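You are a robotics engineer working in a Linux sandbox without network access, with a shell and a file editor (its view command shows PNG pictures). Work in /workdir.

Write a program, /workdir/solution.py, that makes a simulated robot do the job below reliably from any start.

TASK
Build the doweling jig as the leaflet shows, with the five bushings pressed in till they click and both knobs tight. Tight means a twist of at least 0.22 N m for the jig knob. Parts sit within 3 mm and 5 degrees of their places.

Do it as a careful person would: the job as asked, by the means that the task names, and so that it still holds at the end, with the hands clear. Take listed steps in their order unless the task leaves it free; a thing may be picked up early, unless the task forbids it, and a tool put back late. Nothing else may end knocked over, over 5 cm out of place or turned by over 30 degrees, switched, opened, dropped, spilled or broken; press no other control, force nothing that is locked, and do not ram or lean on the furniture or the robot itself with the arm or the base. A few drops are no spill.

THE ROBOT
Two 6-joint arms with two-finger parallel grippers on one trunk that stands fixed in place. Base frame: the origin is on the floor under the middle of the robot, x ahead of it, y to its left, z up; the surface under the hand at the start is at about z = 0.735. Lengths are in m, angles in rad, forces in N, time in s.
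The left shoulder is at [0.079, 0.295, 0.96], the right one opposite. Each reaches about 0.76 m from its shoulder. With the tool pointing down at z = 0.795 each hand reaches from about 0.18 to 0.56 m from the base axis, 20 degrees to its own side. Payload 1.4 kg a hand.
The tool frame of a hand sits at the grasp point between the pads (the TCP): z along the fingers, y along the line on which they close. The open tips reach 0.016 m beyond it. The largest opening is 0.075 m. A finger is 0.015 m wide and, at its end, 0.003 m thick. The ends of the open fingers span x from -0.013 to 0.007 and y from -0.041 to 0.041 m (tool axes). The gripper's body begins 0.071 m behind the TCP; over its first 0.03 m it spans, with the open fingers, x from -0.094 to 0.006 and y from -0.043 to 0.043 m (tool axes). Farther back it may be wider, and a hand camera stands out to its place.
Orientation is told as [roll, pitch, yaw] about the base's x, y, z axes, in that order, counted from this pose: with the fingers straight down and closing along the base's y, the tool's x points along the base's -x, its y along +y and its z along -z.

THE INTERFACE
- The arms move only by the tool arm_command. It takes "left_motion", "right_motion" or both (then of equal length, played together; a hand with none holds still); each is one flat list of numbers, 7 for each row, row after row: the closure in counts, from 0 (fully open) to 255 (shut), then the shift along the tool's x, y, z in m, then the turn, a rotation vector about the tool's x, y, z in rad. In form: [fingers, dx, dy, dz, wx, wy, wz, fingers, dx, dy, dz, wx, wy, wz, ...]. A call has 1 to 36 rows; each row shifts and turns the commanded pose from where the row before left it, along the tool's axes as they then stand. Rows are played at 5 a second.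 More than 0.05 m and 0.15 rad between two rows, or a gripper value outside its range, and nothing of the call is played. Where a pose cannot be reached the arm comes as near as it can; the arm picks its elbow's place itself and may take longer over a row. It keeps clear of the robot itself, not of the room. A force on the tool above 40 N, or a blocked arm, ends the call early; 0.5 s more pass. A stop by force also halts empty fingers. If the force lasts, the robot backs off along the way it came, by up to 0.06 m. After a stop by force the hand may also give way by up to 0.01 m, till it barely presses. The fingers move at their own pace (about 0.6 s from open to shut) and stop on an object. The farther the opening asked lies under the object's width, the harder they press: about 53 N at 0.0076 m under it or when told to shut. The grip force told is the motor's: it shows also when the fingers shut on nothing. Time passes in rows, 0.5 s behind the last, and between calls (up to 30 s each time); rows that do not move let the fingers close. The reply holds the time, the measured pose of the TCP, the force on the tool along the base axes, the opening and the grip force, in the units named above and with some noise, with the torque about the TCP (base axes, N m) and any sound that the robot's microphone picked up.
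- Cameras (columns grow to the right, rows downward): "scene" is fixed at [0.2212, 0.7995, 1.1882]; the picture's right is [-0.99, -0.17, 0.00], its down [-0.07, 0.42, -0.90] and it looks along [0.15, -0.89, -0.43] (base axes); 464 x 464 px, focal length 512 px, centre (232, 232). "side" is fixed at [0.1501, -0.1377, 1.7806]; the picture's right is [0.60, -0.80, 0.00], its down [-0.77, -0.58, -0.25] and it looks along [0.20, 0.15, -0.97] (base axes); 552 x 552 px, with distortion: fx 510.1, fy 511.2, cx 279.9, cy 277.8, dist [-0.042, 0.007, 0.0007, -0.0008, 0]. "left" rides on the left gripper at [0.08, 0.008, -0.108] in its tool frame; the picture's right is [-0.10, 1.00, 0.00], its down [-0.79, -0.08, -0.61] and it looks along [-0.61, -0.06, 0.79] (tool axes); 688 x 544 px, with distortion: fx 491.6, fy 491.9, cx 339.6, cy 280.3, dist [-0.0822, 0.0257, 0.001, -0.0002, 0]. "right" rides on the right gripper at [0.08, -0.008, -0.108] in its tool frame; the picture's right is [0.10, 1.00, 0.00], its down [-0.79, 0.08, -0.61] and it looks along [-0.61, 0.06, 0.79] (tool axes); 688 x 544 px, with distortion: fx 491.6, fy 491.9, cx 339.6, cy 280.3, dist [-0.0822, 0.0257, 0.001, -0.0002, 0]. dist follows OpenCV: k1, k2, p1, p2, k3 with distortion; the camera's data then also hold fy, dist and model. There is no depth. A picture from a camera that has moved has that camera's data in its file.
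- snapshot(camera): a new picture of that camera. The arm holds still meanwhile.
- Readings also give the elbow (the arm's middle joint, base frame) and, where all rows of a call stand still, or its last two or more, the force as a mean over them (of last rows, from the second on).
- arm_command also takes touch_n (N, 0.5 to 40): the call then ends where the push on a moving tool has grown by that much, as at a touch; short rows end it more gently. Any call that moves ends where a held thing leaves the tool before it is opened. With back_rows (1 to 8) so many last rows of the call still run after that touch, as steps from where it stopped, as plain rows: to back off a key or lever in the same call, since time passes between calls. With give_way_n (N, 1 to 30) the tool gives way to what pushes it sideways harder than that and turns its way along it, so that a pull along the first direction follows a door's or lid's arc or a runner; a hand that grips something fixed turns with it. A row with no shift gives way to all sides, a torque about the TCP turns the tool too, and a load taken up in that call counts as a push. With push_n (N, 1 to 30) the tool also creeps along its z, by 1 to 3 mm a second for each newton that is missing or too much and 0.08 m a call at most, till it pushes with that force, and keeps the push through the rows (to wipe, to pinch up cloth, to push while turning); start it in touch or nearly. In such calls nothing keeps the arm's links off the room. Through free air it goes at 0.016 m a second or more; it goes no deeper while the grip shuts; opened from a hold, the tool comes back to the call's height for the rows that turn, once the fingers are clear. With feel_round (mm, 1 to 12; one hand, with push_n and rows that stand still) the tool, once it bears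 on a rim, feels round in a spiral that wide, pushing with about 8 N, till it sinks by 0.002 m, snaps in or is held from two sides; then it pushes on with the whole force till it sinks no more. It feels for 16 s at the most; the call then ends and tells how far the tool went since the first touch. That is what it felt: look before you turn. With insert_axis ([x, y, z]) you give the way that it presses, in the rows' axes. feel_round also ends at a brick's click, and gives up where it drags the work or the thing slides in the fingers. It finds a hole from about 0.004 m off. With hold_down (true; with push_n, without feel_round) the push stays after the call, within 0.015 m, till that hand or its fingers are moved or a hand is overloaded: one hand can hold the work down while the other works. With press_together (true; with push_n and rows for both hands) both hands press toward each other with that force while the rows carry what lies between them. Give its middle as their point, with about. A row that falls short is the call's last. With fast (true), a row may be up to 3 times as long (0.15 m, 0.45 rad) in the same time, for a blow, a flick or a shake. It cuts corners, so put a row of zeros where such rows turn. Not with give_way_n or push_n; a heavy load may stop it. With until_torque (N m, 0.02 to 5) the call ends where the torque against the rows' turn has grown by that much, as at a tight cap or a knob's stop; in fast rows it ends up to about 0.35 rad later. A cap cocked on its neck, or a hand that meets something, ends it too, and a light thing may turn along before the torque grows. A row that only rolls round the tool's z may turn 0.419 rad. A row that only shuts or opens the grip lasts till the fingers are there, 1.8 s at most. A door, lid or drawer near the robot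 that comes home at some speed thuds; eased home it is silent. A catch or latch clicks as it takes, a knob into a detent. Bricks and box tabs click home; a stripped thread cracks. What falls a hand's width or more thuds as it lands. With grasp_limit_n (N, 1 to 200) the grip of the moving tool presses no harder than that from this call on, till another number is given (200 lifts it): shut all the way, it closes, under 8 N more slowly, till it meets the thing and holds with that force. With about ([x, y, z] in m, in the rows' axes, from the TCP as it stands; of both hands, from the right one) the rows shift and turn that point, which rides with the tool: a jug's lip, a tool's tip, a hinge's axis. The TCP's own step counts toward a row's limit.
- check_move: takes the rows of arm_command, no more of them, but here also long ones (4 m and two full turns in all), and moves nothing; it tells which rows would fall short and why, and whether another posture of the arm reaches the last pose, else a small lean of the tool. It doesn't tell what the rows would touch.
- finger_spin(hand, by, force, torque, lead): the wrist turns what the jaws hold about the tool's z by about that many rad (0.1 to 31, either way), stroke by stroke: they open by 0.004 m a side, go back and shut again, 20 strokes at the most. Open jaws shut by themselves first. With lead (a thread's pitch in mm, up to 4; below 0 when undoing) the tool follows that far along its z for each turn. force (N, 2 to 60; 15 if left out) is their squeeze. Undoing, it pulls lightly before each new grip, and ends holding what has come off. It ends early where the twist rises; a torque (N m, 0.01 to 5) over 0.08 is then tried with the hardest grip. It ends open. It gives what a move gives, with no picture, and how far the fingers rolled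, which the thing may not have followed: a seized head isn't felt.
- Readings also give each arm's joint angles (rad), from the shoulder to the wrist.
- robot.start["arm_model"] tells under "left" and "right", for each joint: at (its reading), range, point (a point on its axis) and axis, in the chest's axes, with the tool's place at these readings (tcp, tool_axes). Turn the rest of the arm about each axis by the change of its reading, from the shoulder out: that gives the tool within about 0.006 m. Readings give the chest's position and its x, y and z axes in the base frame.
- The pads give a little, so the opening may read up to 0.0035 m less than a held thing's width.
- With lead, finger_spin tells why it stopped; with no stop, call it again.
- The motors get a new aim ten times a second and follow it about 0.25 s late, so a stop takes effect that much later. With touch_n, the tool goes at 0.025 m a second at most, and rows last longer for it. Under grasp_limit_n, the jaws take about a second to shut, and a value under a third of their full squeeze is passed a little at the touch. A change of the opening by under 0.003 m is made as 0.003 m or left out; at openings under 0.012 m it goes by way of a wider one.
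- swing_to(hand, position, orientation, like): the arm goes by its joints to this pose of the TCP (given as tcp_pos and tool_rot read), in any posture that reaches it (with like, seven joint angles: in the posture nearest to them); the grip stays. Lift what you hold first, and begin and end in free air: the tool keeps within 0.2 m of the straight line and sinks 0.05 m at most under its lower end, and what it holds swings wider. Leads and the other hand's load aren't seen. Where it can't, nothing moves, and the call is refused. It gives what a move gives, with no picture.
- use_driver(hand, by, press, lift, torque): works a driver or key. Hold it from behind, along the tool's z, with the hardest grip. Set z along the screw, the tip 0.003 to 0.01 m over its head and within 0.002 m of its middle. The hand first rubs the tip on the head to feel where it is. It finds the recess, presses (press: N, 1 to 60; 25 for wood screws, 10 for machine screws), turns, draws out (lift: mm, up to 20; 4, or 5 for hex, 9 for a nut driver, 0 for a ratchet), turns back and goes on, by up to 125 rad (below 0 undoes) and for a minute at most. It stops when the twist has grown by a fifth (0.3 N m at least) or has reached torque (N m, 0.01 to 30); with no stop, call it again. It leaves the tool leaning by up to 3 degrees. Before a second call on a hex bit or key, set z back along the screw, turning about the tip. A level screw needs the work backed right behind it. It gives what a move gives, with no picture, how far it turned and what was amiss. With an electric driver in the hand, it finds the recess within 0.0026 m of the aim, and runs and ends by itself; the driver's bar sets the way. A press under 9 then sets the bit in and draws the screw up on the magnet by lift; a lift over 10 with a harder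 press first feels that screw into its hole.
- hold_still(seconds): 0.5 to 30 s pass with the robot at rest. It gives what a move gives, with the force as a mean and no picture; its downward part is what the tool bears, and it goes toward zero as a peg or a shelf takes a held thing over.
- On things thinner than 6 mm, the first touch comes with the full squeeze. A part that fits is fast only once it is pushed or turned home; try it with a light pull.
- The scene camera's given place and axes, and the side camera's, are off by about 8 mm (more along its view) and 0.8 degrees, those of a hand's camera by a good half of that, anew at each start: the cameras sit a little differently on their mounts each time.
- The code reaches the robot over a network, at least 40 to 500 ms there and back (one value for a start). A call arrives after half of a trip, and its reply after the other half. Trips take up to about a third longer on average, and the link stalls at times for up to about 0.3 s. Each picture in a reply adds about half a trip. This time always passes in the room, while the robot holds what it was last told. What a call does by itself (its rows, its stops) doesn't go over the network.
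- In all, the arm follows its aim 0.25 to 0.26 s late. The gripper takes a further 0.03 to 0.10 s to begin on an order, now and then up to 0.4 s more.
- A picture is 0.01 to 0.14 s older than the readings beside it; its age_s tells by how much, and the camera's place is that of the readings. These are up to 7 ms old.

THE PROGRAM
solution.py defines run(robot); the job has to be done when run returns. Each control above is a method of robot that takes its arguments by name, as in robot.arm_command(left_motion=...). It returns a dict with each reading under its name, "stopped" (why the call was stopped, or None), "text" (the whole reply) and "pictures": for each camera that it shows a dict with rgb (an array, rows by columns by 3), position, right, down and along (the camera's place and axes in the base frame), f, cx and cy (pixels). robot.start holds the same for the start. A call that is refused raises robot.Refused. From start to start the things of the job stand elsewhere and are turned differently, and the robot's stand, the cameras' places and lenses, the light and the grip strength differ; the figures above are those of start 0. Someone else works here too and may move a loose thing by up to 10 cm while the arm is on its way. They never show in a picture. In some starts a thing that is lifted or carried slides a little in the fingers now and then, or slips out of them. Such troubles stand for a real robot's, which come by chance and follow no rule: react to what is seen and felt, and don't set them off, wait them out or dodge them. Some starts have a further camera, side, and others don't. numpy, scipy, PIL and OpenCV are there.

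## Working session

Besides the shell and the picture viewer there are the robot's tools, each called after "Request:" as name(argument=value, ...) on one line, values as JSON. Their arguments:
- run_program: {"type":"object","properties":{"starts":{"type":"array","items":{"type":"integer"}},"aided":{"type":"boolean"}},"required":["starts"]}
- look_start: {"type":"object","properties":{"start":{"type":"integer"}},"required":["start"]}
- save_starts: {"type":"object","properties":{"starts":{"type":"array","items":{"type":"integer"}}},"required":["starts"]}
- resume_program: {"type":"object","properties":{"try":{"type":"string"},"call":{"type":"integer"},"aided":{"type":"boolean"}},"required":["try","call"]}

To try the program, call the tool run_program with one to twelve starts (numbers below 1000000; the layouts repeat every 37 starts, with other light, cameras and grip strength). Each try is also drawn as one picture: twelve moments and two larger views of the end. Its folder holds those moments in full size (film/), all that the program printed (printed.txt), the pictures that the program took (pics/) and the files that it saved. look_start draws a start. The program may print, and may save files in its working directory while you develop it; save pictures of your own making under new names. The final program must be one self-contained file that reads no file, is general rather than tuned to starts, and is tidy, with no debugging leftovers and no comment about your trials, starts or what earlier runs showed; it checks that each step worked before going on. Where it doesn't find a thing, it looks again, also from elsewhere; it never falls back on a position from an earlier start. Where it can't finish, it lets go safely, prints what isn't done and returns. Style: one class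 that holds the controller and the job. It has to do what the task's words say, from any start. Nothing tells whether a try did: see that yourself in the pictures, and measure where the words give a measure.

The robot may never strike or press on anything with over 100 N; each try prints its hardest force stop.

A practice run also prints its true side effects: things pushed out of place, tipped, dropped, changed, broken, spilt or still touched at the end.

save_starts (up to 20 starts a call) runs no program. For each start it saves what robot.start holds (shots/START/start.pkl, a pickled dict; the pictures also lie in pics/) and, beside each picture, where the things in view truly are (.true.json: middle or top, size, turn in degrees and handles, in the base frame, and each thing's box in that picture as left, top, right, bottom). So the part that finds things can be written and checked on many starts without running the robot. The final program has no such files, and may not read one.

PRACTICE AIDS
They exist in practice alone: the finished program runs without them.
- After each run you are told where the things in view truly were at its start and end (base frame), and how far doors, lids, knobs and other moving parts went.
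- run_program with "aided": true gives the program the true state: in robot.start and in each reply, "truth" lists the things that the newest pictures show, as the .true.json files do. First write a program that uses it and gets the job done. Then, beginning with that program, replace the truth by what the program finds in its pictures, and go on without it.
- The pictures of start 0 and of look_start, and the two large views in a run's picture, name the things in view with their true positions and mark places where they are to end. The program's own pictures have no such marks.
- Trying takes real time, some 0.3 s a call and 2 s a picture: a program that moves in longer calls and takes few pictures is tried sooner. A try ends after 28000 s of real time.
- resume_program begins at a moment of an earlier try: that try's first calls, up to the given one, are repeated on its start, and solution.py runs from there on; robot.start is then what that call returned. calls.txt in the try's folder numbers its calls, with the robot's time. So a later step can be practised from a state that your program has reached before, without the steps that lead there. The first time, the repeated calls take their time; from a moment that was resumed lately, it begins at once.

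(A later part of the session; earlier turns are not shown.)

Request:
run_program(starts=[4,7,10,11,12,15,16,18,19,21,22,23], aided=true)

```text
start 4: the program ran to its end; ended at 1043 s after 580 calls; force stops 0; side effects: none; picture: runs/019_start4/film.png
truly, at the start (base frame, m): jig bed middle [0.481, -0.24, 0.79], turned -97.0 degrees; jig fence middle [0.595, -0.272, 0.751], turned -88.0 degrees; jig stop middle [0.349, -0.404, 0.749], turned -119.0 degrees; guide bar middle [0.332, -0.188, 0.745], turned -109.0 degrees; turned spacer middle [0.433, 0.052, 0.755], turned -5.0 degrees; thick jig washer middle [0.622, -0.561, 0.739], turned 5.0 degrees; turned spacer middle [0.424, 0.117, 0.755], turned 96.0 degrees; thick jig washer middle [0.421, -0.45, 0.739], turned -2.0 degrees; small drill bushing middle [0.632, -0.076, 0.743], turned 90.0 degrees; medium drill bushing middle [0.391, -0.001, 0.744], turned 100.0 degrees; large drill bushing middle [0.372, 0.097, 0.748], turned -138.0 degrees; medium drill bushing middle [0.347, -0.024, 0.744], turned 41.0 degrees; small drill bushing middle [0.594, 0.09, 0.743], turned -64.0 degrees; jig knob middle [0.549, -0.458, 0.748], turned -30.0 degrees; jig knob middle [0.477, -0.458, 0.748], turned -84.0 degrees; raised panel middle [0.416, 0.26, 0.746], turned -93.0 degrees
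truly, at the end (base frame, m): jig bed middle [0.495, -0.258, 0.79], turned -100.0 degrees; jig fence middle [0.523, -0.263, 0.783], turned -101.0 degrees; jig stop middle [0.493, -0.187, 0.781], turned -100.0 degrees; guide bar middle [0.666, 0.103, 0.754], turned -155.0 degrees; turned spacer middle [0.508, -0.149, 0.787], turned 133.0 degrees; thick jig washer middle [0.622, -0.561, 0.739], turned 5.0 degrees; turned spacer middle [0.468, -0.365, 0.787], turned -79.0 degrees; thick jig washer middle [0.421, -0.45, 0.739], turned -2.0 degrees; small drill bushing middle [0.503, -0.197, 0.808], turned -104.0 degrees; medium drill bushing middle [0.391, -0.001, 0.744], turned 100.0 degrees; large drill bushing middle [0.372, 0.097, 0.748], turned -138.0 degrees; medium drill bushing middle [0.345, -0.022, 0.744], turned 91.0 degrees; small drill bushing middle [0.598, 0.095, 0.748], turned 151.0 degrees; jig knob middle [0.549, -0.458, 0.748], turned -30.0 degrees; jig knob middle [0.477, -0.458, 0.748], turned -84.0 degrees; knob stile middle [0.415, 0.477, 0.756], turned 83.0 degrees
e [0.44 0.1 ] lean 24>55 roll 0 aslant 0 5s
[502 862s]   refind small bushing 0.12 TRUE [0.598, 0.095, 0.748] y151.0 t117
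[502 862s]   picked small bushing width 39.0/17 0.1
Trying again: the small bushing is not where it was.
[502 862s] MISHAP the small bushing is not where it was
[507 870s]   look_at [0.59 0.09 0.73] 0.2 ['left']
[507 870s]    sightings [0.59 0.09] [('small ', 0.36), ('small ', 0.17), ('small ', 0.17)]
[510 874s]   look_at [0.59 0.1  0.74] 0.1 ['left']
[510 874s]    sightings [0.59 0.1 ] [('small ', 0.37), ('small ', 0.22), ('small ', 0.13)]
[513 880s]   look_at [0.69 0.19 0.73] 0.2 ['left']
[513 880s]    sightings [0.61 0.08] [('small ', 0.21), ('small ', -0.05), ('small ', -0.19)]
[516 888s]   look_at [0.61 0.08 0.74] 0.1 ['left']
[520 899s]   look_at [ 0.69 -0.01  0.73] 0.2 ['right']
[523 905s]   look_at [ 0.49 -0.01  0.73] 0.2 ['right']
[527 918s]   look_at [0.49 0.19 0.73] 0.2 ['left']
[527 918s]    sightings [0.51 0.2 ] [('small ', 0.2), ('small ', 0.18), ('small ', 0.09)]
[527 918s]    sightings [0.6  0.09] [('small ', 0.34), ('small ', 0.21), ('small ', 0.11)]
[530 923s]   look_at [0.59 0.09 0.74] 0.1 ['left']
[530 923s]    sightings [0.59 0.09] [('small ', 0.38), ('small ', 0.18), ('small ', 0.09)]
[533 927s]   look_at [0.51 0.2  0.74] 0.1 ['left']
[533 927s]    sightings [0.51 0.2 ] [('small ', 0.25), ('small ', -0.07), ('small ', -0.11)]
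[547 951s]   ! arm_command None ['left hand out of reach, approached as far as the arm can: row 9 (row 9: joint 4 at its end (1 is at the shoulder); short by 0.007 m and 0.052 rad)']
[556 993s]   look_at [ 0.48 -0.08  0.74] 0.1 ['right']
[556 993s]    sightings [ 0.48 -0.08] [('small ', 0.4), ('small ', 0.18), ('small ', -1.0)]
[560 1003s]   look_at [0.59 0.1  0.74] 0.1 ['left']
[560 1003s]    sightings [0.59 0.1 ] [('small ', 0.36), ('small ', 0.22), ('small ', 0.09)]
[563 1006s]   look_at [0.55 0.06 0.74] 0.1 ['left']
[567 1017s]   look_at [ 0.73 -0.63  0.74] 0.1 ['right']
[570 1024s]   look_at [ 0.5  -0.61  0.74] 0.1 ['right']
[573 1027s]   look_at [ 0.37 -0.6   0.74] 0.1 ['right']
[576 1034s]   look_at [ 0.51 -0.08  0.74] 0.1 ['right']
[576 1034s]    sightings [ 0.51 -0.08] [('small ', 0.27), ('small ', 0.01), ('small ', -0.31)]
[579 1040s]   look_at [ 0.62 -0.62  0.74] 0.1 ['right']
[579 1040s] survey 152 s real; lacking ['small bushing']
Stopped: no small bushing was found.
Not done: small bushing, medium bushing, large bushing, medium bushing, small bushing, washer, washer, knob, knob.

start 7: the program ran to its end; ended at 2059 s after 1200 calls; force stops 0; side effects: none; picture: runs/019_start7/film.png
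truly, at the start (base frame, m): jig bed middle [0.482, -0.19, 0.79], turned -97.0 degrees; jig fence middle [0.583, -0.202, 0.751], turned -96.0 degrees; jig stop middle [0.635, -0.228, 0.749], turned -178.0 degrees; guide bar middle [0.349, -0.202, 0.745], turned -95.0 degrees; turned spacer middle [0.443, 0.023, 0.755], turned -153.0 degrees; thick jig washer middle [0.506, -0.379, 0.739], turned -116.0 degrees; turned spacer middle [0.599, -0.069, 0.755], turned -10.0 degrees; thick jig washer middle [0.355, -0.421, 0.739], turned -39.0 degrees; small drill bushing middle [0.373, 0.108, 0.743], turned -177.0 degrees; medium drill bushing middle [0.434, 0.163, 0.744], turned -62.0 degrees; large drill bushing middle [0.486, 0.154, 0.748], turned -127.0 degrees; medium drill bushing middle [0.336, 0.025, 0.744], turned -14.0 degrees; small drill bushing middle [0.353, 0.062, 0.743], turned -2.0 degrees; jig knob middle [0.507, -0.47, 0.748], turned 73.0 degrees; jig knob middle [0.6, -0.403, 0.748], turned -179.0 degrees; bushing holder middle [0.528, 0.043, 0.748], turned -97.0 degrees
truly, at the end (base frame, m): jig bed middle [0.482, -0.19, 0.79], turned -96.0 degrees; jig fence middle [0.51, -0.193, 0.783], turned -96.0 degrees; jig stop middle [0.475, -0.12, 0.781], turned 83.0 degrees; guide bar middle [0.475, -0.189, 0.817], turned -96.0 degrees; turned spacer middle [0.487, -0.08, 0.787], turned -16.0 degrees; thick jig washer middle [0.463, -0.299, 0.831], turned 1.0 degrees; turned spacer middle [0.463, -0.298, 0.787], turned -28.0 degrees; thick jig washer middle [0.487, -0.081, 0.831], turned -58.0 degrees; small drill bushing middle [0.468, -0.251, 0.824], turned -91.0 degrees; medium drill bushing middle [0.471, -0.222, 0.824], turned -72.0 degrees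; large drill bushing middle [0.475, -0.189, 0.824], turned -162.0 degrees; medium drill bushing middle [0.479, -0.156, 0.824], turned -83.0 degrees; small drill bushing middle [0.482, -0.127, 0.824], turned 133.0 degrees; jig knob middle [0.486, -0.08, 0.848], turned 73.0 degrees; jig knob middle [0.462, -0.299, 0.848], turned 64.0 degrees; knob stile middle [0.415, 0.527, 0.756], turned 83.0 degrees
0)]
[1128 1921s]   sight bed 0.95 in tool [-0.52 -0.09  0.17] [ 0.03 -0.02  0.13]
[1128 1921s]   sight spacer 0.00 in tool [0. 0. 0.] [0. 0. 0.]
[1128 1921s]   sight spacer 0.00 in tool [0. 0. 0.] [0. 0. 0.]
[1128 1921s]   sight bar 0.79 in tool [0.02 0.06 0.08] [ 0.03 -0.02  0.02]
[1128 1921s]   sight knob 0.83 in tool [-0.08  0.07 -0.09] [  0.23  -0.16 -13.17]
[1133 1935s]   stroke 177/180 F0 [0.04] [(0.791, -96.0), (0.849, 72.0), (0.852, 140.0)]
[1143 1955s]   stroke 176/180 F12 [0.03, 0.06, 0.03, 0.04] [(0.79, -96.0), (0.848, 72.0), (0.85, -31.0)]
[1153 1975s]   stroke 177/180 F12 [0.08, 0.05, 0.04, 0.02] [(0.79, -96.0), (0.849, 73.0), (0.85, 158.0)]
[1155 1976s]   sight bed 0.95 in tool [-0.78  0.37  0.16] [-0.02 -0.04 -0.03]
[1155 1976s]   sight spacer 0.00 in tool [0. 0. 0.] [0. 0. 0.]
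[1155 1976s]   sight spacer 0.00 in tool [0. 0. 0.] [0. 0. 0.]
[1155 1976s]   sight bar 0.81 in tool [ 0.03 -0.02  0.03] [-0.05 -0.    0.03]
[1155 1976s]   sight knob 0.86 in tool [-0.02  0.02 -0.05] [  0.25  -0.47 -15.83]
[1164 1996s]   stroke 177/180 F12 [0.06, 0.01, -0.03, 0.08] [(0.79, -96.0), (0.848, 73.0), (0.849, 3.0)]
[1174 2015s]   stroke 177/180 F12 [0.07, 0.06, 0.04, 0.04] [(0.79, -96.0), (0.848, 73.0), (0.848, -171.0)]
[1183 2034s]   ! arm_command stopped in row 3 (right hand): the torque grew by the amount asked; the commanded pose is now the measured one ['stopped in row 3 (right hand): the torque grew by the amount asked; the commanded pose is now the measured one']
[1184 2035s]   stroke 143/180 F12 [0.0, 0.06, 0.14, np.float64(0.24000000000000002)] [(0.79, -96.0), (0.848, 73.0), (0.848, 72.0)]
[1186 2036s]   sight bed 0.93 in tool [-0.53 -0.87  0.1 ] [ 0.01 -0.09 -0.28]
[1186 2036s]   sight spacer 0.00 in tool [0. 0. 0.] [0. 0. 0.]
[1186 2036s]   sight spacer 0.81 in tool [-0.04 -0.01 -0.06] [-0.01  0.04  0.  ]
[1186 2036s]   sight bar 0.81 in tool [-0.16  0.24 -0.2 ] [0.03 0.11 0.1 ]
[1186 2036s]   sight knob 0.81 in tool [0.1  0.08 0.58] [-0.58  0.2  21.3 ]
[1196 2052s]   stroke 9/45 F22 [0.14, 0.34, 0.38, 0.43, 0.54] [(0.79, -96.0), (0.848, 73.0), (0.848, 64.0)]
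[1198 2054s]   sight bed 0.89 in tool [-0.91  0.53  0.1 ] [-0.04 -0.04 -0.07]
[1198 2054s]   sight spacer 0.00 in tool [0. 0. 0.] [0. 0. 0.]
[1198 2054s]   sight spacer 0.85 in tool [-0.12  0.11  0.1 ] [0.05 0.03 0.02]
[1198 2054s]   sight bar 0.78 in tool [-0.26 -0.33  0.13] [-0.26  0.1   0.04]
[1198 2054s]   sight knob 0.74 in tool [-0.    0.19  0.64] [ 0.1   0.   -0.31]
The jig is built.

start 10: the program ran to its end; ended at 2175 s after 1299 calls; force stops 0; side effects: none; picture: runs/019_start10/film.png
truly, at the start (base frame, m): jig bed middle [0.432, -0.19, 0.79], turned -97.0 degrees; jig fence middle [0.545, -0.186, 0.751], turned -97.0 degrees; jig stop middle [0.297, -0.367, 0.749], turned 88.0 degrees; guide bar middle [0.312, -0.165, 0.745], turned -88.0 degrees; turned spacer middle [0.559, -0.027, 0.755], turned 175.0 degrees; thick jig washer middle [0.407, -0.432, 0.739], turned -52.0 degrees; turned spacer middle [0.45, 0.148, 0.755], turned 84.0 degrees; thick jig washer middle [0.521, -0.487, 0.739], turned -54.0 degrees; small drill bushing middle [0.233, -0.2, 0.743], turned -176.0 degrees; medium drill bushing middle [0.391, 0.037, 0.744], turned 113.0 degrees; large drill bushing middle [0.36, 0.08, 0.748], turned 8.0 degrees; medium drill bushing middle [0.324, 0.037, 0.744], turned 149.0 degrees; small drill bushing middle [0.526, 0.148, 0.743], turned -53.0 degrees; jig knob middle [0.334, -0.421, 0.748], turned 166.0 degrees; jig knob middle [0.474, -0.421, 0.748], turned -147.0 degrees; bushing holder middle [0.478, 0.043, 0.748], turned -97.0 degrees
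truly, at the end (base frame, m): jig bed middle [0.431, -0.188, 0.79], turned -97.0 degrees; jig fence middle [0.459, -0.192, 0.783], turned -97.0 degrees; jig stop middle [0.426, -0.117, 0.781], turned 83.0 degrees; guide bar middle [0.424, -0.187, 0.817], turned -97.0 degrees; turned spacer middle [0.41, -0.296, 0.787], turned 44.0 degrees; thick jig washer middle [0.437, -0.079, 0.831], turned -43.0 degrees; turned spacer middle [0.437, -0.078, 0.787], turned -31.0 degrees; thick jig washer middle [0.41, -0.296, 0.831], turned -120.0 degrees; small drill bushing middle [0.416, -0.248, 0.824], turned 79.0 degrees; medium drill bushing middle [0.428, -0.154, 0.824], turned -77.0 degrees; large drill bushing middle [0.424, -0.187, 0.824], turned 43.0 degrees; medium drill bushing middle [0.42, -0.22, 0.824], turned 150.0 degrees; small drill bushing middle [0.432, -0.125, 0.824], turned -153.0 degrees; jig knob middle [0.409, -0.296, 0.848], turned -137.0 degrees; jig knob middle [0.437, -0.078, 0.848], turned -176.0 degrees; knob stile middle [0.365, 0.527, 0.756], turned 83.0 degrees
9/180 F0 [0.02] [(0.79, -97.0), (0.851, -50.0), (0.848, -176.0)]
[1235 2060s]   sight bed 0.92 in tool [ 0.11 -0.07 -0.03] [ 0.01  0.02 -0.05]
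[1235 2060s]   sight spacer 0.00 in tool [0. 0. 0.] [0. 0. 0.]
[1235 2060s]   sight spacer 0.50 in tool [0. 0. 0.] [0. 0. 0.]
[1235 2060s]   sight bar 0.77 in tool [-0.1   0.11  0.14] [ 0.01 -0.02  0.08]
[1235 2060s]   sight knob 0.81 in tool [-0.   -0.09  0.06] [-0.02  0.05 -2.6 ]
[1239 2074s]   stroke 179/180 F0 [0.0] [(0.79, -97.0), (0.85, 131.0), (0.848, -176.0)]
[1248 2091s]   stroke 179/180 F12 [0.04, 0.01, 0.01, 0.01] [(0.79, -97.0), (0.849, -48.0), (0.848, -176.0)]
[1257 2109s]   stroke 179/180 F12 [0.0, 0.05, 0.07, -0.02] [(0.79, -97.0), (0.849, 132.0), (0.848, -176.0)]
[1259 2110s]   sight bed 0.85 in tool [-1.06  0.79 -0.81] [-0.15  0.03  0.21]
[1259 2110s]   sight spacer 0.00 in tool [0. 0. 0.] [0. 0. 0.]
[1259 2110s]   sight spacer 0.64 in tool [-0.01  0.13  0.08] [ 0.03  0.01 -0.06]
[1259 2110s]   sight bar 0.76 in tool [ 0.15 -0.38  0.68] [-0.27 -0.29 -0.06]
[1259 2110s]   sight knob 0.79 in tool [ 0.14  0.25 -0.13] [ 0.08 -0.04 -0.99]
[1268 2129s]   stroke 179/180 F12 [0.02, 0.01, 0.05, 0.03] [(0.79, -97.0), (0.848, -46.0), (0.848, -176.0)]
[1275 2142s]   ! arm_command stopped in row 5 (right hand): the torque grew by the amount asked; the commanded pose is now the measured one ['stopped in row 5 (right hand): the torque grew by the amount asked; the commanded pose is now the measured one']
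[1276 2143s]   stroke 77/180 F12 [0.03, np.float64(0.22)] [(0.79, -97.0), (0.848, -123.0), (0.848, -176.0)]
[1278 2144s]   sight bed 0.85 in tool [-1.64 -1.3  -0.26] [ 0.15 -0.3  -0.18]
[1278 2144s]   sight spacer 0.00 in tool [0. 0. 0.] [0. 0. 0.]
[1278 2144s]   sight spacer 0.78 in tool [-0.36  0.   -0.08] [ 0.02  0.11 -0.01]
[1278 2144s]   sight bar 0.76 in tool [-0.01  0.14 -0.01] [0.11 0.   0.01]
[1278 2144s]   sight knob 0.83 in tool [-0.06 -0.01  0.49] [-0.01  0.03 -0.19]
[1295 2168s]   stroke 31/45 F22 [0.17, 0.16, 0.29, 0.29, 0.45, 0.37, 0.3, 0.22, 0.05, 0.29, 0.44, 0.51] [(0.79, -97.0), (0.848, -137.0), (0.848, -176.0)]
[1297 2169s]   sight bed 0.89 in tool [ 0.88 -0.8   0.4 ] [0.01 0.04 0.1 ]
[1297 2169s]   sight spacer 0.00 in tool [0. 0. 0.] [0. 0. 0.]
[1297 2169s]   sight spacer 0.78 in tool [-0.31 -0.17  0.41] [-0.13  0.05 -0.02]
[1297 2169s]   sight bar 0.73 in tool [-0.21  0.08  0.22] [0.12 0.21 0.03]
[1297 2169s]   sight knob 0.79 in tool [0.1  0.11 0.28] [ -0.12  -0.1  -16.13]
The jig is built.

start 11: the program ran to its end; ended at 739 s after 429 calls; force stops 0; side effects: none; picture: runs/019_start11/film.png
truly, at the start (base frame, m): jig bed middle [0.432, -0.19, 0.79], turned -97.0 degrees; jig fence middle [0.555, -0.149, 0.751], turned -88.0 degrees; jig stop middle [0.518, -0.387, 0.749], turned -20.0 degrees; guide bar middle [0.307, -0.187, 0.745], turned -94.0 degrees; turned spacer middle [0.358, 0.006, 0.755], turned -49.0 degrees; thick jig washer middle [0.374, -0.465, 0.739], turned 169.0 degrees; turned spacer middle [0.395, 0.091, 0.755], turned 170.0 degrees; thick jig washer middle [0.472, -0.483, 0.739], turned -81.0 degrees; small drill bushing middle [0.529, 0.0, 0.743], turned 122.0 degrees; medium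 drill bushing middle [0.368, 0.139, 0.744], turned -29.0 degrees; large drill bushing middle [0.603, 0.085, 0.748], turned -9.0 degrees; medium drill bushing middle [0.299, 0.009, 0.744], turned -116.0 degrees; small drill bushing middle [0.319, 0.089, 0.743], turned 20.0 degrees; jig knob middle [0.237, -0.238, 0.748], turned 17.0 degrees; jig knob middle [0.399, -0.415, 0.748], turned -177.0 degrees; knob stile middle [0.365, 0.527, 0.756], turned 83.0 degrees
truly, at the end (base frame, m): jig bed middle [0.432, -0.19, 0.79], turned -97.0 degrees; jig fence middle [0.474, -0.198, 0.783], turned -96.0 degrees; jig stop middle [0.424, -0.119, 0.781], turned -97.0 degrees; guide bar middle [0.307, -0.187, 0.745], turned -94.0 degrees; turned spacer middle [0.358, 0.006, 0.755], turned -49.0 degrees; thick jig washer middle [0.374, -0.465, 0.739], turned 169.0 degrees; turned spacer middle [0.395, 0.091, 0.755], turned 170.0 degrees; thick jig washer middle [0.472, -0.483, 0.739], turned -81.0 degrees; small drill bushing middle [0.529, 0.0, 0.743], turned 122.0 degrees; medium drill bushing middle [0.368, 0.139, 0.744], turned -29.0 degrees; large drill bushing middle [0.603, 0.085, 0.748], turned -9.0 degrees; medium drill bushing middle [0.299, 0.009, 0.744], turned -116.0 degrees; small drill bushing middle [0.319, 0.089, 0.743], turned 20.0 degrees; jig knob middle [0.237, -0.238, 0.748], turned 17.0 degrees; jig knob middle [0.399, -0.415, 0.748], turned -177.0 degrees; knob stile middle [0.365, 0.527, 0.756], turned 83.0 degrees
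ight fence 0.97 in tool [ 0.06  0.04 -0.66] [0.01 0.13 0.01]
[268 439s]   feed 2 calls from [-0.67 -0.64  8.6 ] [-0.29 -0.01 -0.01] to [0.99 1.62 0.88] [0.6, -0.1, 0.2] TRUE [0.558, -0.147, 0.751] y-88.0 t0
[271 443s] plan fence right cost 0.7 stage False lean 25>25 roll 0 aslant 0 1s
[274 452s]   sight fence 0.96 in tool [-0.23 -0.04 -1.31] [ 0.05  0.05 -0.12]
[274 452s]   refind fence 1.11 TRUE [0.558, -0.147, 0.751] y-88.0 t0
[280 460s]   picked fence width 19.2/20 51.5
[283 463s]   sight fence 0.93 in tool [0.54 0.02 0.  ] [-0.02  0.12 -0.01]
[283 463s]   sight bed 0.96 in tool [ 0.02 -0.1  -0.89] [0.06 0.1  0.11]
[285 465s]   sight fence 0.95 in tool [0.58 0.04 0.02] [-0.05  0.1   0.04]
[285 465s]   sight bed 0.95 in tool [ 0.21  0.14 -0.24] [-0.04  0.08 -0.07]
[301 495s]   feed 12 calls from [ 0.38 -0.35 15.39] [ 0.1  -0.01  0.08] to [13.55 -0.09 -0.  ] [-0.6, 0.0, 3.7] TRUE [0.473, -0.198, 0.784] y-97.0 t3
[304 497s]   sight fence 0.11 in tool [0. 0. 0.] [0. 0. 0.]
[308 502s]   look_at [ 0.45 -0.2   0.78] 0.08 ['right']
[308 502s]   sight bed 0.92 in tool [-0.63  0.09 -0.8 ] [ 0.05  0.18 -0.32]
[308 502s]   sight fence 0.11 in tool [0. 0. 0.] [0. 0. 0.]
[311 506s]   look_at [ 0.45 -0.19  0.78] 0.08 ['right']
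[311 506s]   sight bed 0.66 in tool [0. 0. 0.] [0. 0. 0.]
[311 506s]   sight bed 0.66 in tool [-1.07  1.41  1.63] [-0.   -0.42  0.09]
[311 506s]   sight fence 0.06 in tool [0. 0. 0.] [0. 0. 0.]
Trying again: the fence did not stay at its place.
[311 506s] MISHAP the fence did not stay at its place
[316 511s]   look_at [ 0.45 -0.2   0.73] 0.2 ['right']
[319 515s]   look_at [ 0.55 -0.1   0.73] 0.2 ['right']
[322 518s]   look_at [ 0.55 -0.3   0.73] 0.2 ['right']
[325 522s]   look_at [ 0.35 -0.3   0.73] 0.2 ['right']
[328 526s]   look_at [ 0.35 -0.1   0.73] 0.2 ['right']
[347 554s] survey 53 s real; lacking ['fence']
Trying again: no fence was found.
[347 554s] MISHAP no fence was found
[367 598s] survey 70 s real; lacking ['fence']
Trying again: no fence was found.
[367 598s] MISHAP no fence was found
[387 640s] survey 63 s real; lacking ['fence']
Trying again: no fence was found.
[387 640s] MISHAP no fence was found
[407 678s] survey 71 s real; lacking ['fence']
Trying again: no fence was found.
[407 678s] MISHAP no fence was found
[427 721s] survey 87 s real; lacking ['fence']
Stopped: no fence was found.
Not done: fence, spacer, spacer, bar, small bushing, medium bushing, large bushing, medium bushing, small bushing, washer, washer, knob, knob.

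start 12: the program ran to its end; ended at 1787 s after 1152 calls; force stops 0; side effects: none; picture: runs/019_start12/film.png
truly, at the start (base frame, m): jig bed middle [0.432, -0.04, 0.79], turned -97.0 degrees; jig fence middle [0.54, -0.085, 0.751], turned -91.0 degrees; jig stop middle [0.424, -0.241, 0.749], turned 76.0 degrees; guide bar middle [0.264, -0.04, 0.745], turned -104.0 degrees; turned spacer middle [0.368, 0.267, 0.755], turned -76.0 degrees; thick jig washer middle [0.254, -0.292, 0.739], turned -56.0 degrees; turned spacer middle [0.323, 0.141, 0.755], turned 33.0 degrees; thick jig washer middle [0.544, -0.337, 0.739], turned -34.0 degrees; small drill bushing middle [0.33, 0.324, 0.743], turned 17.0 degrees; medium drill bushing middle [0.571, 0.059, 0.744], turned -68.0 degrees; large drill bushing middle [0.58, -0.106, 0.748], turned 104.0 degrees; medium drill bushing middle [0.57, 0.115, 0.744], turned -151.0 degrees; small drill bushing middle [0.586, 0.208, 0.743], turned 38.0 degrees; jig knob middle [0.34, -0.294, 0.748], turned 29.0 degrees; jig knob middle [0.523, -0.239, 0.748], turned -175.0 degrees; bushing holder middle [0.478, 0.193, 0.748], turned -97.0 degrees
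truly, at the end (base frame, m): jig bed middle [0.432, -0.041, 0.79], turned -97.0 degrees; jig fence middle [0.46, -0.044, 0.783], turned -97.0 degrees; jig stop middle [0.426, 0.031, 0.781], turned 83.0 degrees; guide bar middle [0.425, -0.04, 0.817], turned -97.0 degrees; turned spacer middle [0.411, -0.148, 0.787], turned -42.0 degrees; thick jig washer middle [0.438, 0.07, 0.831], turned -110.0 degrees; turned spacer middle [0.438, 0.07, 0.787], turned -104.0 degrees; thick jig washer middle [0.411, -0.149, 0.831], turned -134.0 degrees; small drill bushing middle [0.417, -0.102, 0.824], turned -173.0 degrees; medium drill bushing middle [0.429, -0.007, 0.824], turned -143.0 degrees; large drill bushing middle [0.425, -0.04, 0.824], turned 5.0 degrees; medium drill bushing middle [0.421, -0.073, 0.824], turned -147.0 degrees; small drill bushing middle [0.432, 0.021, 0.824], turned -145.0 degrees; jig knob middle [0.411, -0.149, 0.848], turned -177.0 degrees; jig knob middle [0.438, 0.07, 0.848], turned 113.0 degrees; raised panel middle [0.366, 0.46, 0.746], turned -93.0 degrees
]   sight bed 0.86 in tool [-0.43 -0.38  0.17] [ 0.11  0.09 -0.02]
[1087 1673s]   sight spacer 0.00 in tool [0. 0. 0.] [0. 0. 0.]
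[1087 1673s]   sight spacer 0.82 in tool [-0.05 -0.01 -0.03] [-0.01  0.02  0.04]
[1087 1673s]   sight bar 0.91 in tool [-0.07 -0.03  0.36] [-0.04 -0.1   0.04]
[1087 1673s]   sight knob 0.83 in tool [ 0.06 -0.07 -0.12] [-0.03  0.01  0.09]
[1091 1685s]   stroke 179/180 F0 [0.04] [(0.79, -97.0), (0.85, -149.0), (0.848, 113.0)]
[1097 1699s]   stroke 179/180 F0 [0.02] [(0.79, -97.0), (0.85, 31.0), (0.848, 113.0)]
[1107 1717s]   stroke 180/180 F12 [0.06, 0.05, 0.06, 0.03] [(0.79, -97.0), (0.849, -149.0), (0.848, 113.0)]
[1109 1718s]   sight bed 0.90 in tool [-0.61 -0.41  0.21] [0.1  0.07 0.06]
[1109 1718s]   sight spacer 0.00 in tool [0. 0. 0.] [0. 0. 0.]
[1109 1718s]   sight spacer 0.80 in tool [-0.04 -0.03 -0.04] [-0.02  0.01  0.04]
[1109 1718s]   sight bar 0.89 in tool [ 0.05 -0.1   0.62] [-0.03 -0.19 -0.01]
[1109 1718s]   sight knob 0.88 in tool [ 0.07 -0.    0.01] [ 0.   -0.    0.11]
[1118 1736s]   stroke 180/180 F12 [0.05, 0.03, 0.02, 0.04] [(0.79, -97.0), (0.849, 32.0), (0.848, 113.0)]
[1127 1753s]   stroke 179/180 F12 [0.0, 0.06, 0.05, 0.1] [(0.79, -97.0), (0.848, -148.0), (0.848, 113.0)]
[1133 1762s]   ! arm_command stopped in row 3 (right hand): the torque grew by the amount asked; the commanded pose is now the measured one ['stopped in row 3 (right hand): the torque grew by the amount asked; the commanded pose is now the measured one']
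[1134 1763s]   stroke 15/180 F12 [np.float64(0.23500000000000001)] [(0.79, -97.0), (0.848, -162.0), (0.848, 113.0)]
[1136 1764s]   sight bed 0.95 in tool [ 0.06 -0.2  -0.09] [-0.01 -0.01  0.16]
[1136 1764s]   sight spacer 0.00 in tool [0. 0. 0.] [0. 0. 0.]
[1136 1764s]   sight spacer 0.72 in tool [-0.08  0.08 -0.17] [0.05 0.08 0.02]
[1136 1764s]   sight bar 0.69 in tool [ 0.    0.1  -0.01] [ 0.08 -0.09 -0.  ]
[1136 1764s]   sight knob 0.81 in tool [ 0.12 -0.1   0.39] [-0.04 -0.02  0.75]
[1148 1779s]   stroke 16/45 F22 [0.15, 0.27, 0.35, 0.37, 0.42, 0.44, 0.57] [(0.79, -97.0), (0.848, -177.0), (0.848, 113.0)]
[1150 1780s]   sight bed 0.94 in tool [-0.37  0.09  0.05] [-0.02  0.   -0.06]
[1150 1780s]   sight spacer 0.00 in tool [0. 0. 0.] [0. 0. 0.]
[1150 1780s]   sight spacer 0.69 in tool [-0.11  0.05 -0.08] [0.03 0.06 0.02]
[1150 1780s]   sight bar 0.73 in tool [-0.07  0.01  0.19] [ 0.02 -0.04 -0.  ]
[1150 1780s]   sight knob 0.80 in tool [0.03 0.03 0.22] [ 0.    0.02 -1.08]
The jig is built.

start 15: the program ran to its end; ended at 2184 s after 1169 calls; force stops 0; side effects: none; picture: runs/019_start15/film.png
truly, at the start (base frame, m): jig bed middle [0.432, -0.19, 0.79], turned -97.0 degrees; jig fence middle [0.571, -0.221, 0.751], turned -78.0 degrees; jig stop middle [0.253, -0.409, 0.749], turned 87.0 degrees; guide bar middle [0.298, -0.165, 0.745], turned -96.0 degrees; turned spacer middle [0.37, 0.159, 0.755], turned -76.0 degrees; thick jig washer middle [0.523, -0.426, 0.739], turned -82.0 degrees; turned spacer middle [0.292, 0.063, 0.755], turned -42.0 degrees; thick jig washer middle [0.224, -0.459, 0.739], turned 49.0 degrees; small drill bushing middle [0.276, 0.129, 0.743], turned 117.0 degrees; medium drill bushing middle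 [0.386, -0.002, 0.744], turned -174.0 degrees; large drill bushing middle [0.366, 0.071, 0.748], turned 109.0 degrees; medium drill bushing middle [0.633, -0.027, 0.744], turned -177.0 degrees; small drill bushing middle [0.536, -0.095, 0.743], turned -72.0 degrees; jig knob middle [0.29, -0.341, 0.748], turned -179.0 degrees; jig knob middle [0.425, -0.416, 0.748], turned 87.0 degrees; bushing holder middle [0.478, 0.043, 0.748], turned -97.0 degrees
truly, at the end (base frame, m): jig bed middle [0.431, -0.187, 0.79], turned -94.0 degrees; jig fence middle [0.458, -0.189, 0.783], turned -94.0 degrees; jig stop middle [0.421, -0.117, 0.781], turned 86.0 degrees; guide bar middle [0.423, -0.187, 0.817], turned -94.0 degrees; turned spacer middle [0.415, -0.296, 0.787], turned 109.0 degrees; thick jig washer middle [0.415, -0.296, 0.831], turned -36.0 degrees; turned spacer middle [0.431, -0.077, 0.787], turned -117.0 degrees; thick jig washer middle [0.432, -0.077, 0.831], turned 76.0 degrees; small drill bushing middle [0.428, -0.126, 0.824], turned 140.0 degrees; medium drill bushing middle [0.426, -0.154, 0.824], turned -51.0 degrees; large drill bushing middle [0.423, -0.187, 0.824], turned 13.0 degrees; medium drill bushing middle [0.421, -0.22, 0.824], turned -108.0 degrees; small drill bushing middle [0.419, -0.249, 0.824], turned -107.0 degrees; jig knob middle [0.415, -0.296, 0.848], turned 105.0 degrees; jig knob middle [0.431, -0.077, 0.848], turned 178.0 degrees; knob stile middle [0.365, 0.527, 0.756], turned 83.0 degrees
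52, 6.0), (0.849, 178.0)]
[1107 2059s]   stroke 176/180 F0 [0.06] [(0.79, -94.0), (0.851, -171.0), (0.849, 178.0)]
[1109 2061s]   sight bed 0.95 in tool [-1.01  0.64  0.17] [-0.06 -0.11 -0.18]
[1109 2061s]   sight spacer 0.00 in tool [0. 0. 0.] [0. 0. 0.]
[1109 2061s]   sight spacer 0.00 in tool [0. 0. 0.] [0. 0. 0.]
[1109 2061s]   sight bar 0.79 in tool [-0.08  0.1   0.2 ] [ 0.01 -0.02  0.03]
[1109 2061s]   sight knob 0.92 in tool [-0.07 -0.23 -0.68] [ 0.03 -0.02 -4.93]
[1114 2077s]   stroke 176/180 F0 [0.08] [(0.79, -94.0), (0.85, 12.0), (0.849, 178.0)]
[1124 2097s]   stroke 177/180 F12 [0.04, 0.07, 0.04, 0.03] [(0.79, -94.0), (0.849, -165.0), (0.848, 178.0)]
[1134 2118s]   stroke 176/180 F12 [0.04, 0.01, 0.05, 0.04] [(0.79, -94.0), (0.849, 22.0), (0.848, 178.0)]
[1136 2119s]   sight bed 0.88 in tool [-0.1  -0.39  0.96] [ 0.12 -0.1  -0.31]
[1136 2119s]   sight spacer 0.00 in tool [0. 0. 0.] [0. 0. 0.]
[1136 2119s]   sight spacer 0.00 in tool [0. 0. 0.] [0. 0. 0.]
[1136 2119s]   sight bar 0.76 in tool [-0.34  0.11  0.26] [-0.08 -0.06  0.22]
[1136 2119s]   sight knob 0.82 in tool [ 0.32  0.22 -0.81] [ 0.14 -0.12 -2.01]
[1145 2140s]   stroke 176/180 F12 [0.01, 0.01, 0.05, 0.03] [(0.79, -94.0), (0.849, -151.0), (0.849, 178.0)]
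[1153 2157s]   ! arm_command stopped in row 3 (right hand): the torque grew by the amount asked; the commanded pose is now the measured one ['stopped in row 3 (right hand): the torque grew by the amount asked; the commanded pose is now the measured one']
[1154 2159s]   stroke 102/180 F12 [-0.03, 0.17, np.float64(0.24000000000000002)] [(0.79, -94.0), (0.848, 113.0), (0.848, 178.0)]
[1156 2160s]   sight bed 0.93 in tool [-0.66  0.31 -0.24] [-0.01 -0.05 -0.09]
[1156 2160s]   sight spacer 0.00 in tool [0. 0. 0.] [0. 0. 0.]
[1156 2160s]   sight spacer 0.94 in tool [-0.03  0.08 -0.04] [-0. -0.  0.]
[1156 2160s]   sight bar 0.88 in tool [-0.07 -0.04 -0.2 ] [-0.07 -0.02  0.02]
[1156 2160s]   sight knob 0.86 in tool [-0.06 -0.07  0.81] [ 0.25 -0.04 -8.9 ]
[1165 2176s]   stroke 6/45 F22 [0.22, 0.38, 0.42, 0.53] [(0.79, -94.0), (0.848, 105.0), (0.848, 178.0)]
[1167 2177s]   sight bed 0.95 in tool [-0.28  0.65  0.15] [-0.11 -0.05  0.19]
[1167 2177s]   sight spacer 0.00 in tool [0. 0. 0.] [0. 0. 0.]
[1167 2177s]   sight spacer 0.79 in tool [ 0.02  0.18 -0.42] [0.12 0.07 0.04]
[1167 2177s]   sight bar 0.81 in tool [-0.   -0.22  0.47] [-0.18 -0.29  0.01]
[1167 2177s]   sight knob 0.80 in tool [ 0.05  0.19 -0.08] [ 0.06 -0.03  1.75]
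The jig is built.

start 16: the program ran to its end; ended at 1070 s after 596 calls; force stops 0; side effects: none; picture: runs/019_start16/film.png
truly, at the start (base frame, m): jig bed middle [0.382, -0.19, 0.79], turned -97.0 degrees; jig fence middle [0.501, -0.328, 0.751], turned -98.0 degrees; jig stop middle [0.238, -0.362, 0.749], turned -56.0 degrees; guide bar middle [0.262, -0.177, 0.745], turned -98.0 degrees; turned spacer middle [0.258, 0.076, 0.755], turned 13.0 degrees; thick jig washer middle [0.432, -0.463, 0.739], turned -175.0 degrees; turned spacer middle [0.533, 0.058, 0.755], turned 120.0 degrees; thick jig washer middle [0.246, -0.462, 0.739], turned 91.0 degrees; small drill bushing middle [0.53, 0.124, 0.743], turned -153.0 degrees; medium drill bushing middle [0.486, -0.107, 0.744], turned -180.0 degrees; large drill bushing middle [0.323, 0.086, 0.748], turned 127.0 degrees; medium drill bushing middle [0.289, 0.003, 0.744], turned -79.0 degrees; small drill bushing middle [0.525, -0.178, 0.743], turned -16.0 degrees; jig knob middle [0.333, -0.44, 0.748], turned 75.0 degrees; bushing holder middle [0.428, 0.043, 0.748], turned -97.0 degrees; raised panel middle [0.316, 0.31, 0.746], turned -93.0 degrees
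truly, at the end (base frame, m): jig bed middle [0.382, -0.19, 0.79], turned -96.0 degrees; jig fence middle [0.41, -0.193, 0.783], turned 83.0 degrees; jig stop middle [0.375, -0.119, 0.781], turned -96.0 degrees; guide bar middle [0.374, -0.189, 0.817], turned -96.0 degrees; turned spacer middle [0.386, -0.08, 0.787], turned -88.0 degrees; thick jig washer middle [0.432, -0.463, 0.739], turned -175.0 degrees; turned spacer middle [0.362, -0.299, 0.787], turned -6.0 degrees; thick jig washer middle [0.246, -0.462, 0.739], turned 91.0 degrees; small drill bushing middle [0.53, 0.124, 0.743], turned -153.0 degrees; medium drill bushing middle [0.466, -0.071, 0.744], turned -163.0 degrees; large drill bushing middle [0.323, 0.086, 0.748], turned 127.0 degrees; medium drill bushing middle [0.377, -0.156, 0.824], turned -144.0 degrees; small drill bushing middle [0.38, -0.127, 0.824], turned 146.0 degrees; jig knob middle [0.333, -0.44, 0.748], turned 75.0 degrees; raised panel middle [0.316, 0.31, 0.746], turned -93.0 degrees; double-grooved rail middle [0.481, 0.329, 0.746], turned -97.0 degrees
27 -0.39 -0.39] [-0.02 -0.04  0.05]
[563 1019s]   sight bar 0.83 in tool [ 0.21 -0.17  0.55] [-0.12 -0.19  0.03]
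[568 1027s]   press 8 [0.2, -0.3, 9.1] [ 0.22 -0.49 -0.37] lean 0
[569 1028s]   press 16 [0.7, 0.0, 17.0] [-0.3  -0.27 -1.04] lean 0
[570 1030s]   press 22 [-0.3, 0.7, 21.7] [ 0.07 -1.28 -1.08] lean 0
[571 1031s]   press 27 [-1.3, 0.6, 27.5] [-2.49 -2.92 -4.7 ] lean 0
[572 1033s]   press 31 [0.2, 0.2, 30.0] [-3.1  -2.61 -5.77] lean 0
[573 1034s]   press 35 [0.7, 0.7, 34.4] [-3.41 -2.63 -5.88] lean 0
[574 1036s]   press 38 [-1.2, 0.9, 35.8] [-3.29 -2.92 -6.01] lean 0
[578 1040s]   look_at [ 0.38 -0.14  0.84] 0.08 ['right']
[578 1040s]   sight bed 0.63 in tool [0. 0. 0.] [0. 0. 0.]
[578 1040s]   sight bed 0.66 in tool [-2.26  0.9   0.45] [0.13 0.05 0.32]
[578 1040s]   sight spacer 0.00 in tool [0. 0. 0.] [0. 0. 0.]
[578 1040s]   sight spacer 0.00 in tool [0. 0. 0.] [0. 0. 0.]
[578 1040s]   sight bar 0.87 in tool [ 0.25 -0.36  0.14] [-0.34 -0.2  -0.13]
[578 1040s]   sight medium bushing 0.74 in tool [0.24 0.21 0.76] [0. 0. 0.]
Trying again: the medium bushing did not click.
[578 1040s] MISHAP the medium bushing did not click
[580 1044s]   sight bed 0.89 in tool [-2.06  2.87  0.06] [-0.16 -0.09 -0.5 ]
[580 1044s]   sight spacer 0.82 in tool [ 0.04 -0.62  0.04] [ 0.03  0.02 -0.03]
[580 1044s]   sight spacer 0.95 in tool [ 0.27  0.01 -0.06] [ 0.   -0.03  0.04]
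[580 1044s]   sight bar 0.87 in tool [0.26 0.25 0.44] [ 0.   -0.23  0.04]
[585 1052s]   press 8 [2.4, 1.1, 9.0] [ 0.28 -1.3  -0.28] lean 0
[586 1054s]   press 16 [-0.6, 0.1, 16.1] [ 0.19 -1.51 -0.68] lean 0
[587 1055s]   press 22 [-0.2, -0.5, 23.0] [-0.24 -1.11 -0.89] lean 0
[588 1056s]   press 27 [0.1, -0.4, 27.7] [-1.59 -1.76 -1.97] lean 0
[589 1058s]   press 31 [-1.6, 0.4, 30.1] [-3.12 -2.54 -5.58] lean 0
[590 1059s]   press 35 [0.5, -0.3, 34.3] [-3.09 -2.95 -5.77] lean 0
[591 1061s]   press 38 [-0.3, -0.4, 36.4] [-3.54 -2.34 -5.79] lean 0
[595 1066s]   look_at [ 0.38 -0.14  0.84] 0.08 ['right']
[595 1066s]   sight bed 0.97 in tool [-2.09  0.02 -0.83] [-0.02 -0.18  0.05]
[595 1066s]   sight spacer 0.00 in tool [0. 0. 0.] [0. 0. 0.]
[595 1066s]   sight spacer 0.00 in tool [0. 0. 0.] [0. 0. 0.]
[595 1066s]   sight bar 0.96 in tool [ 0.3  -0.01  0.81] [-0.12 -0.27 -0.04]
[595 1066s]   sight medium bushing 0.92 in tool [-0.66  0.22  1.18] [0.01 0.   0.  ]
Stopped: the medium bushing did not click.
Not done: medium bushing, large bushing, medium bushing, small bushing, washer, washer, knob, knob.

start 18: the program ran to its end; ended at 1350 s after 665 calls; force stops 0; side effects: none; picture: runs/019_start18/film.png
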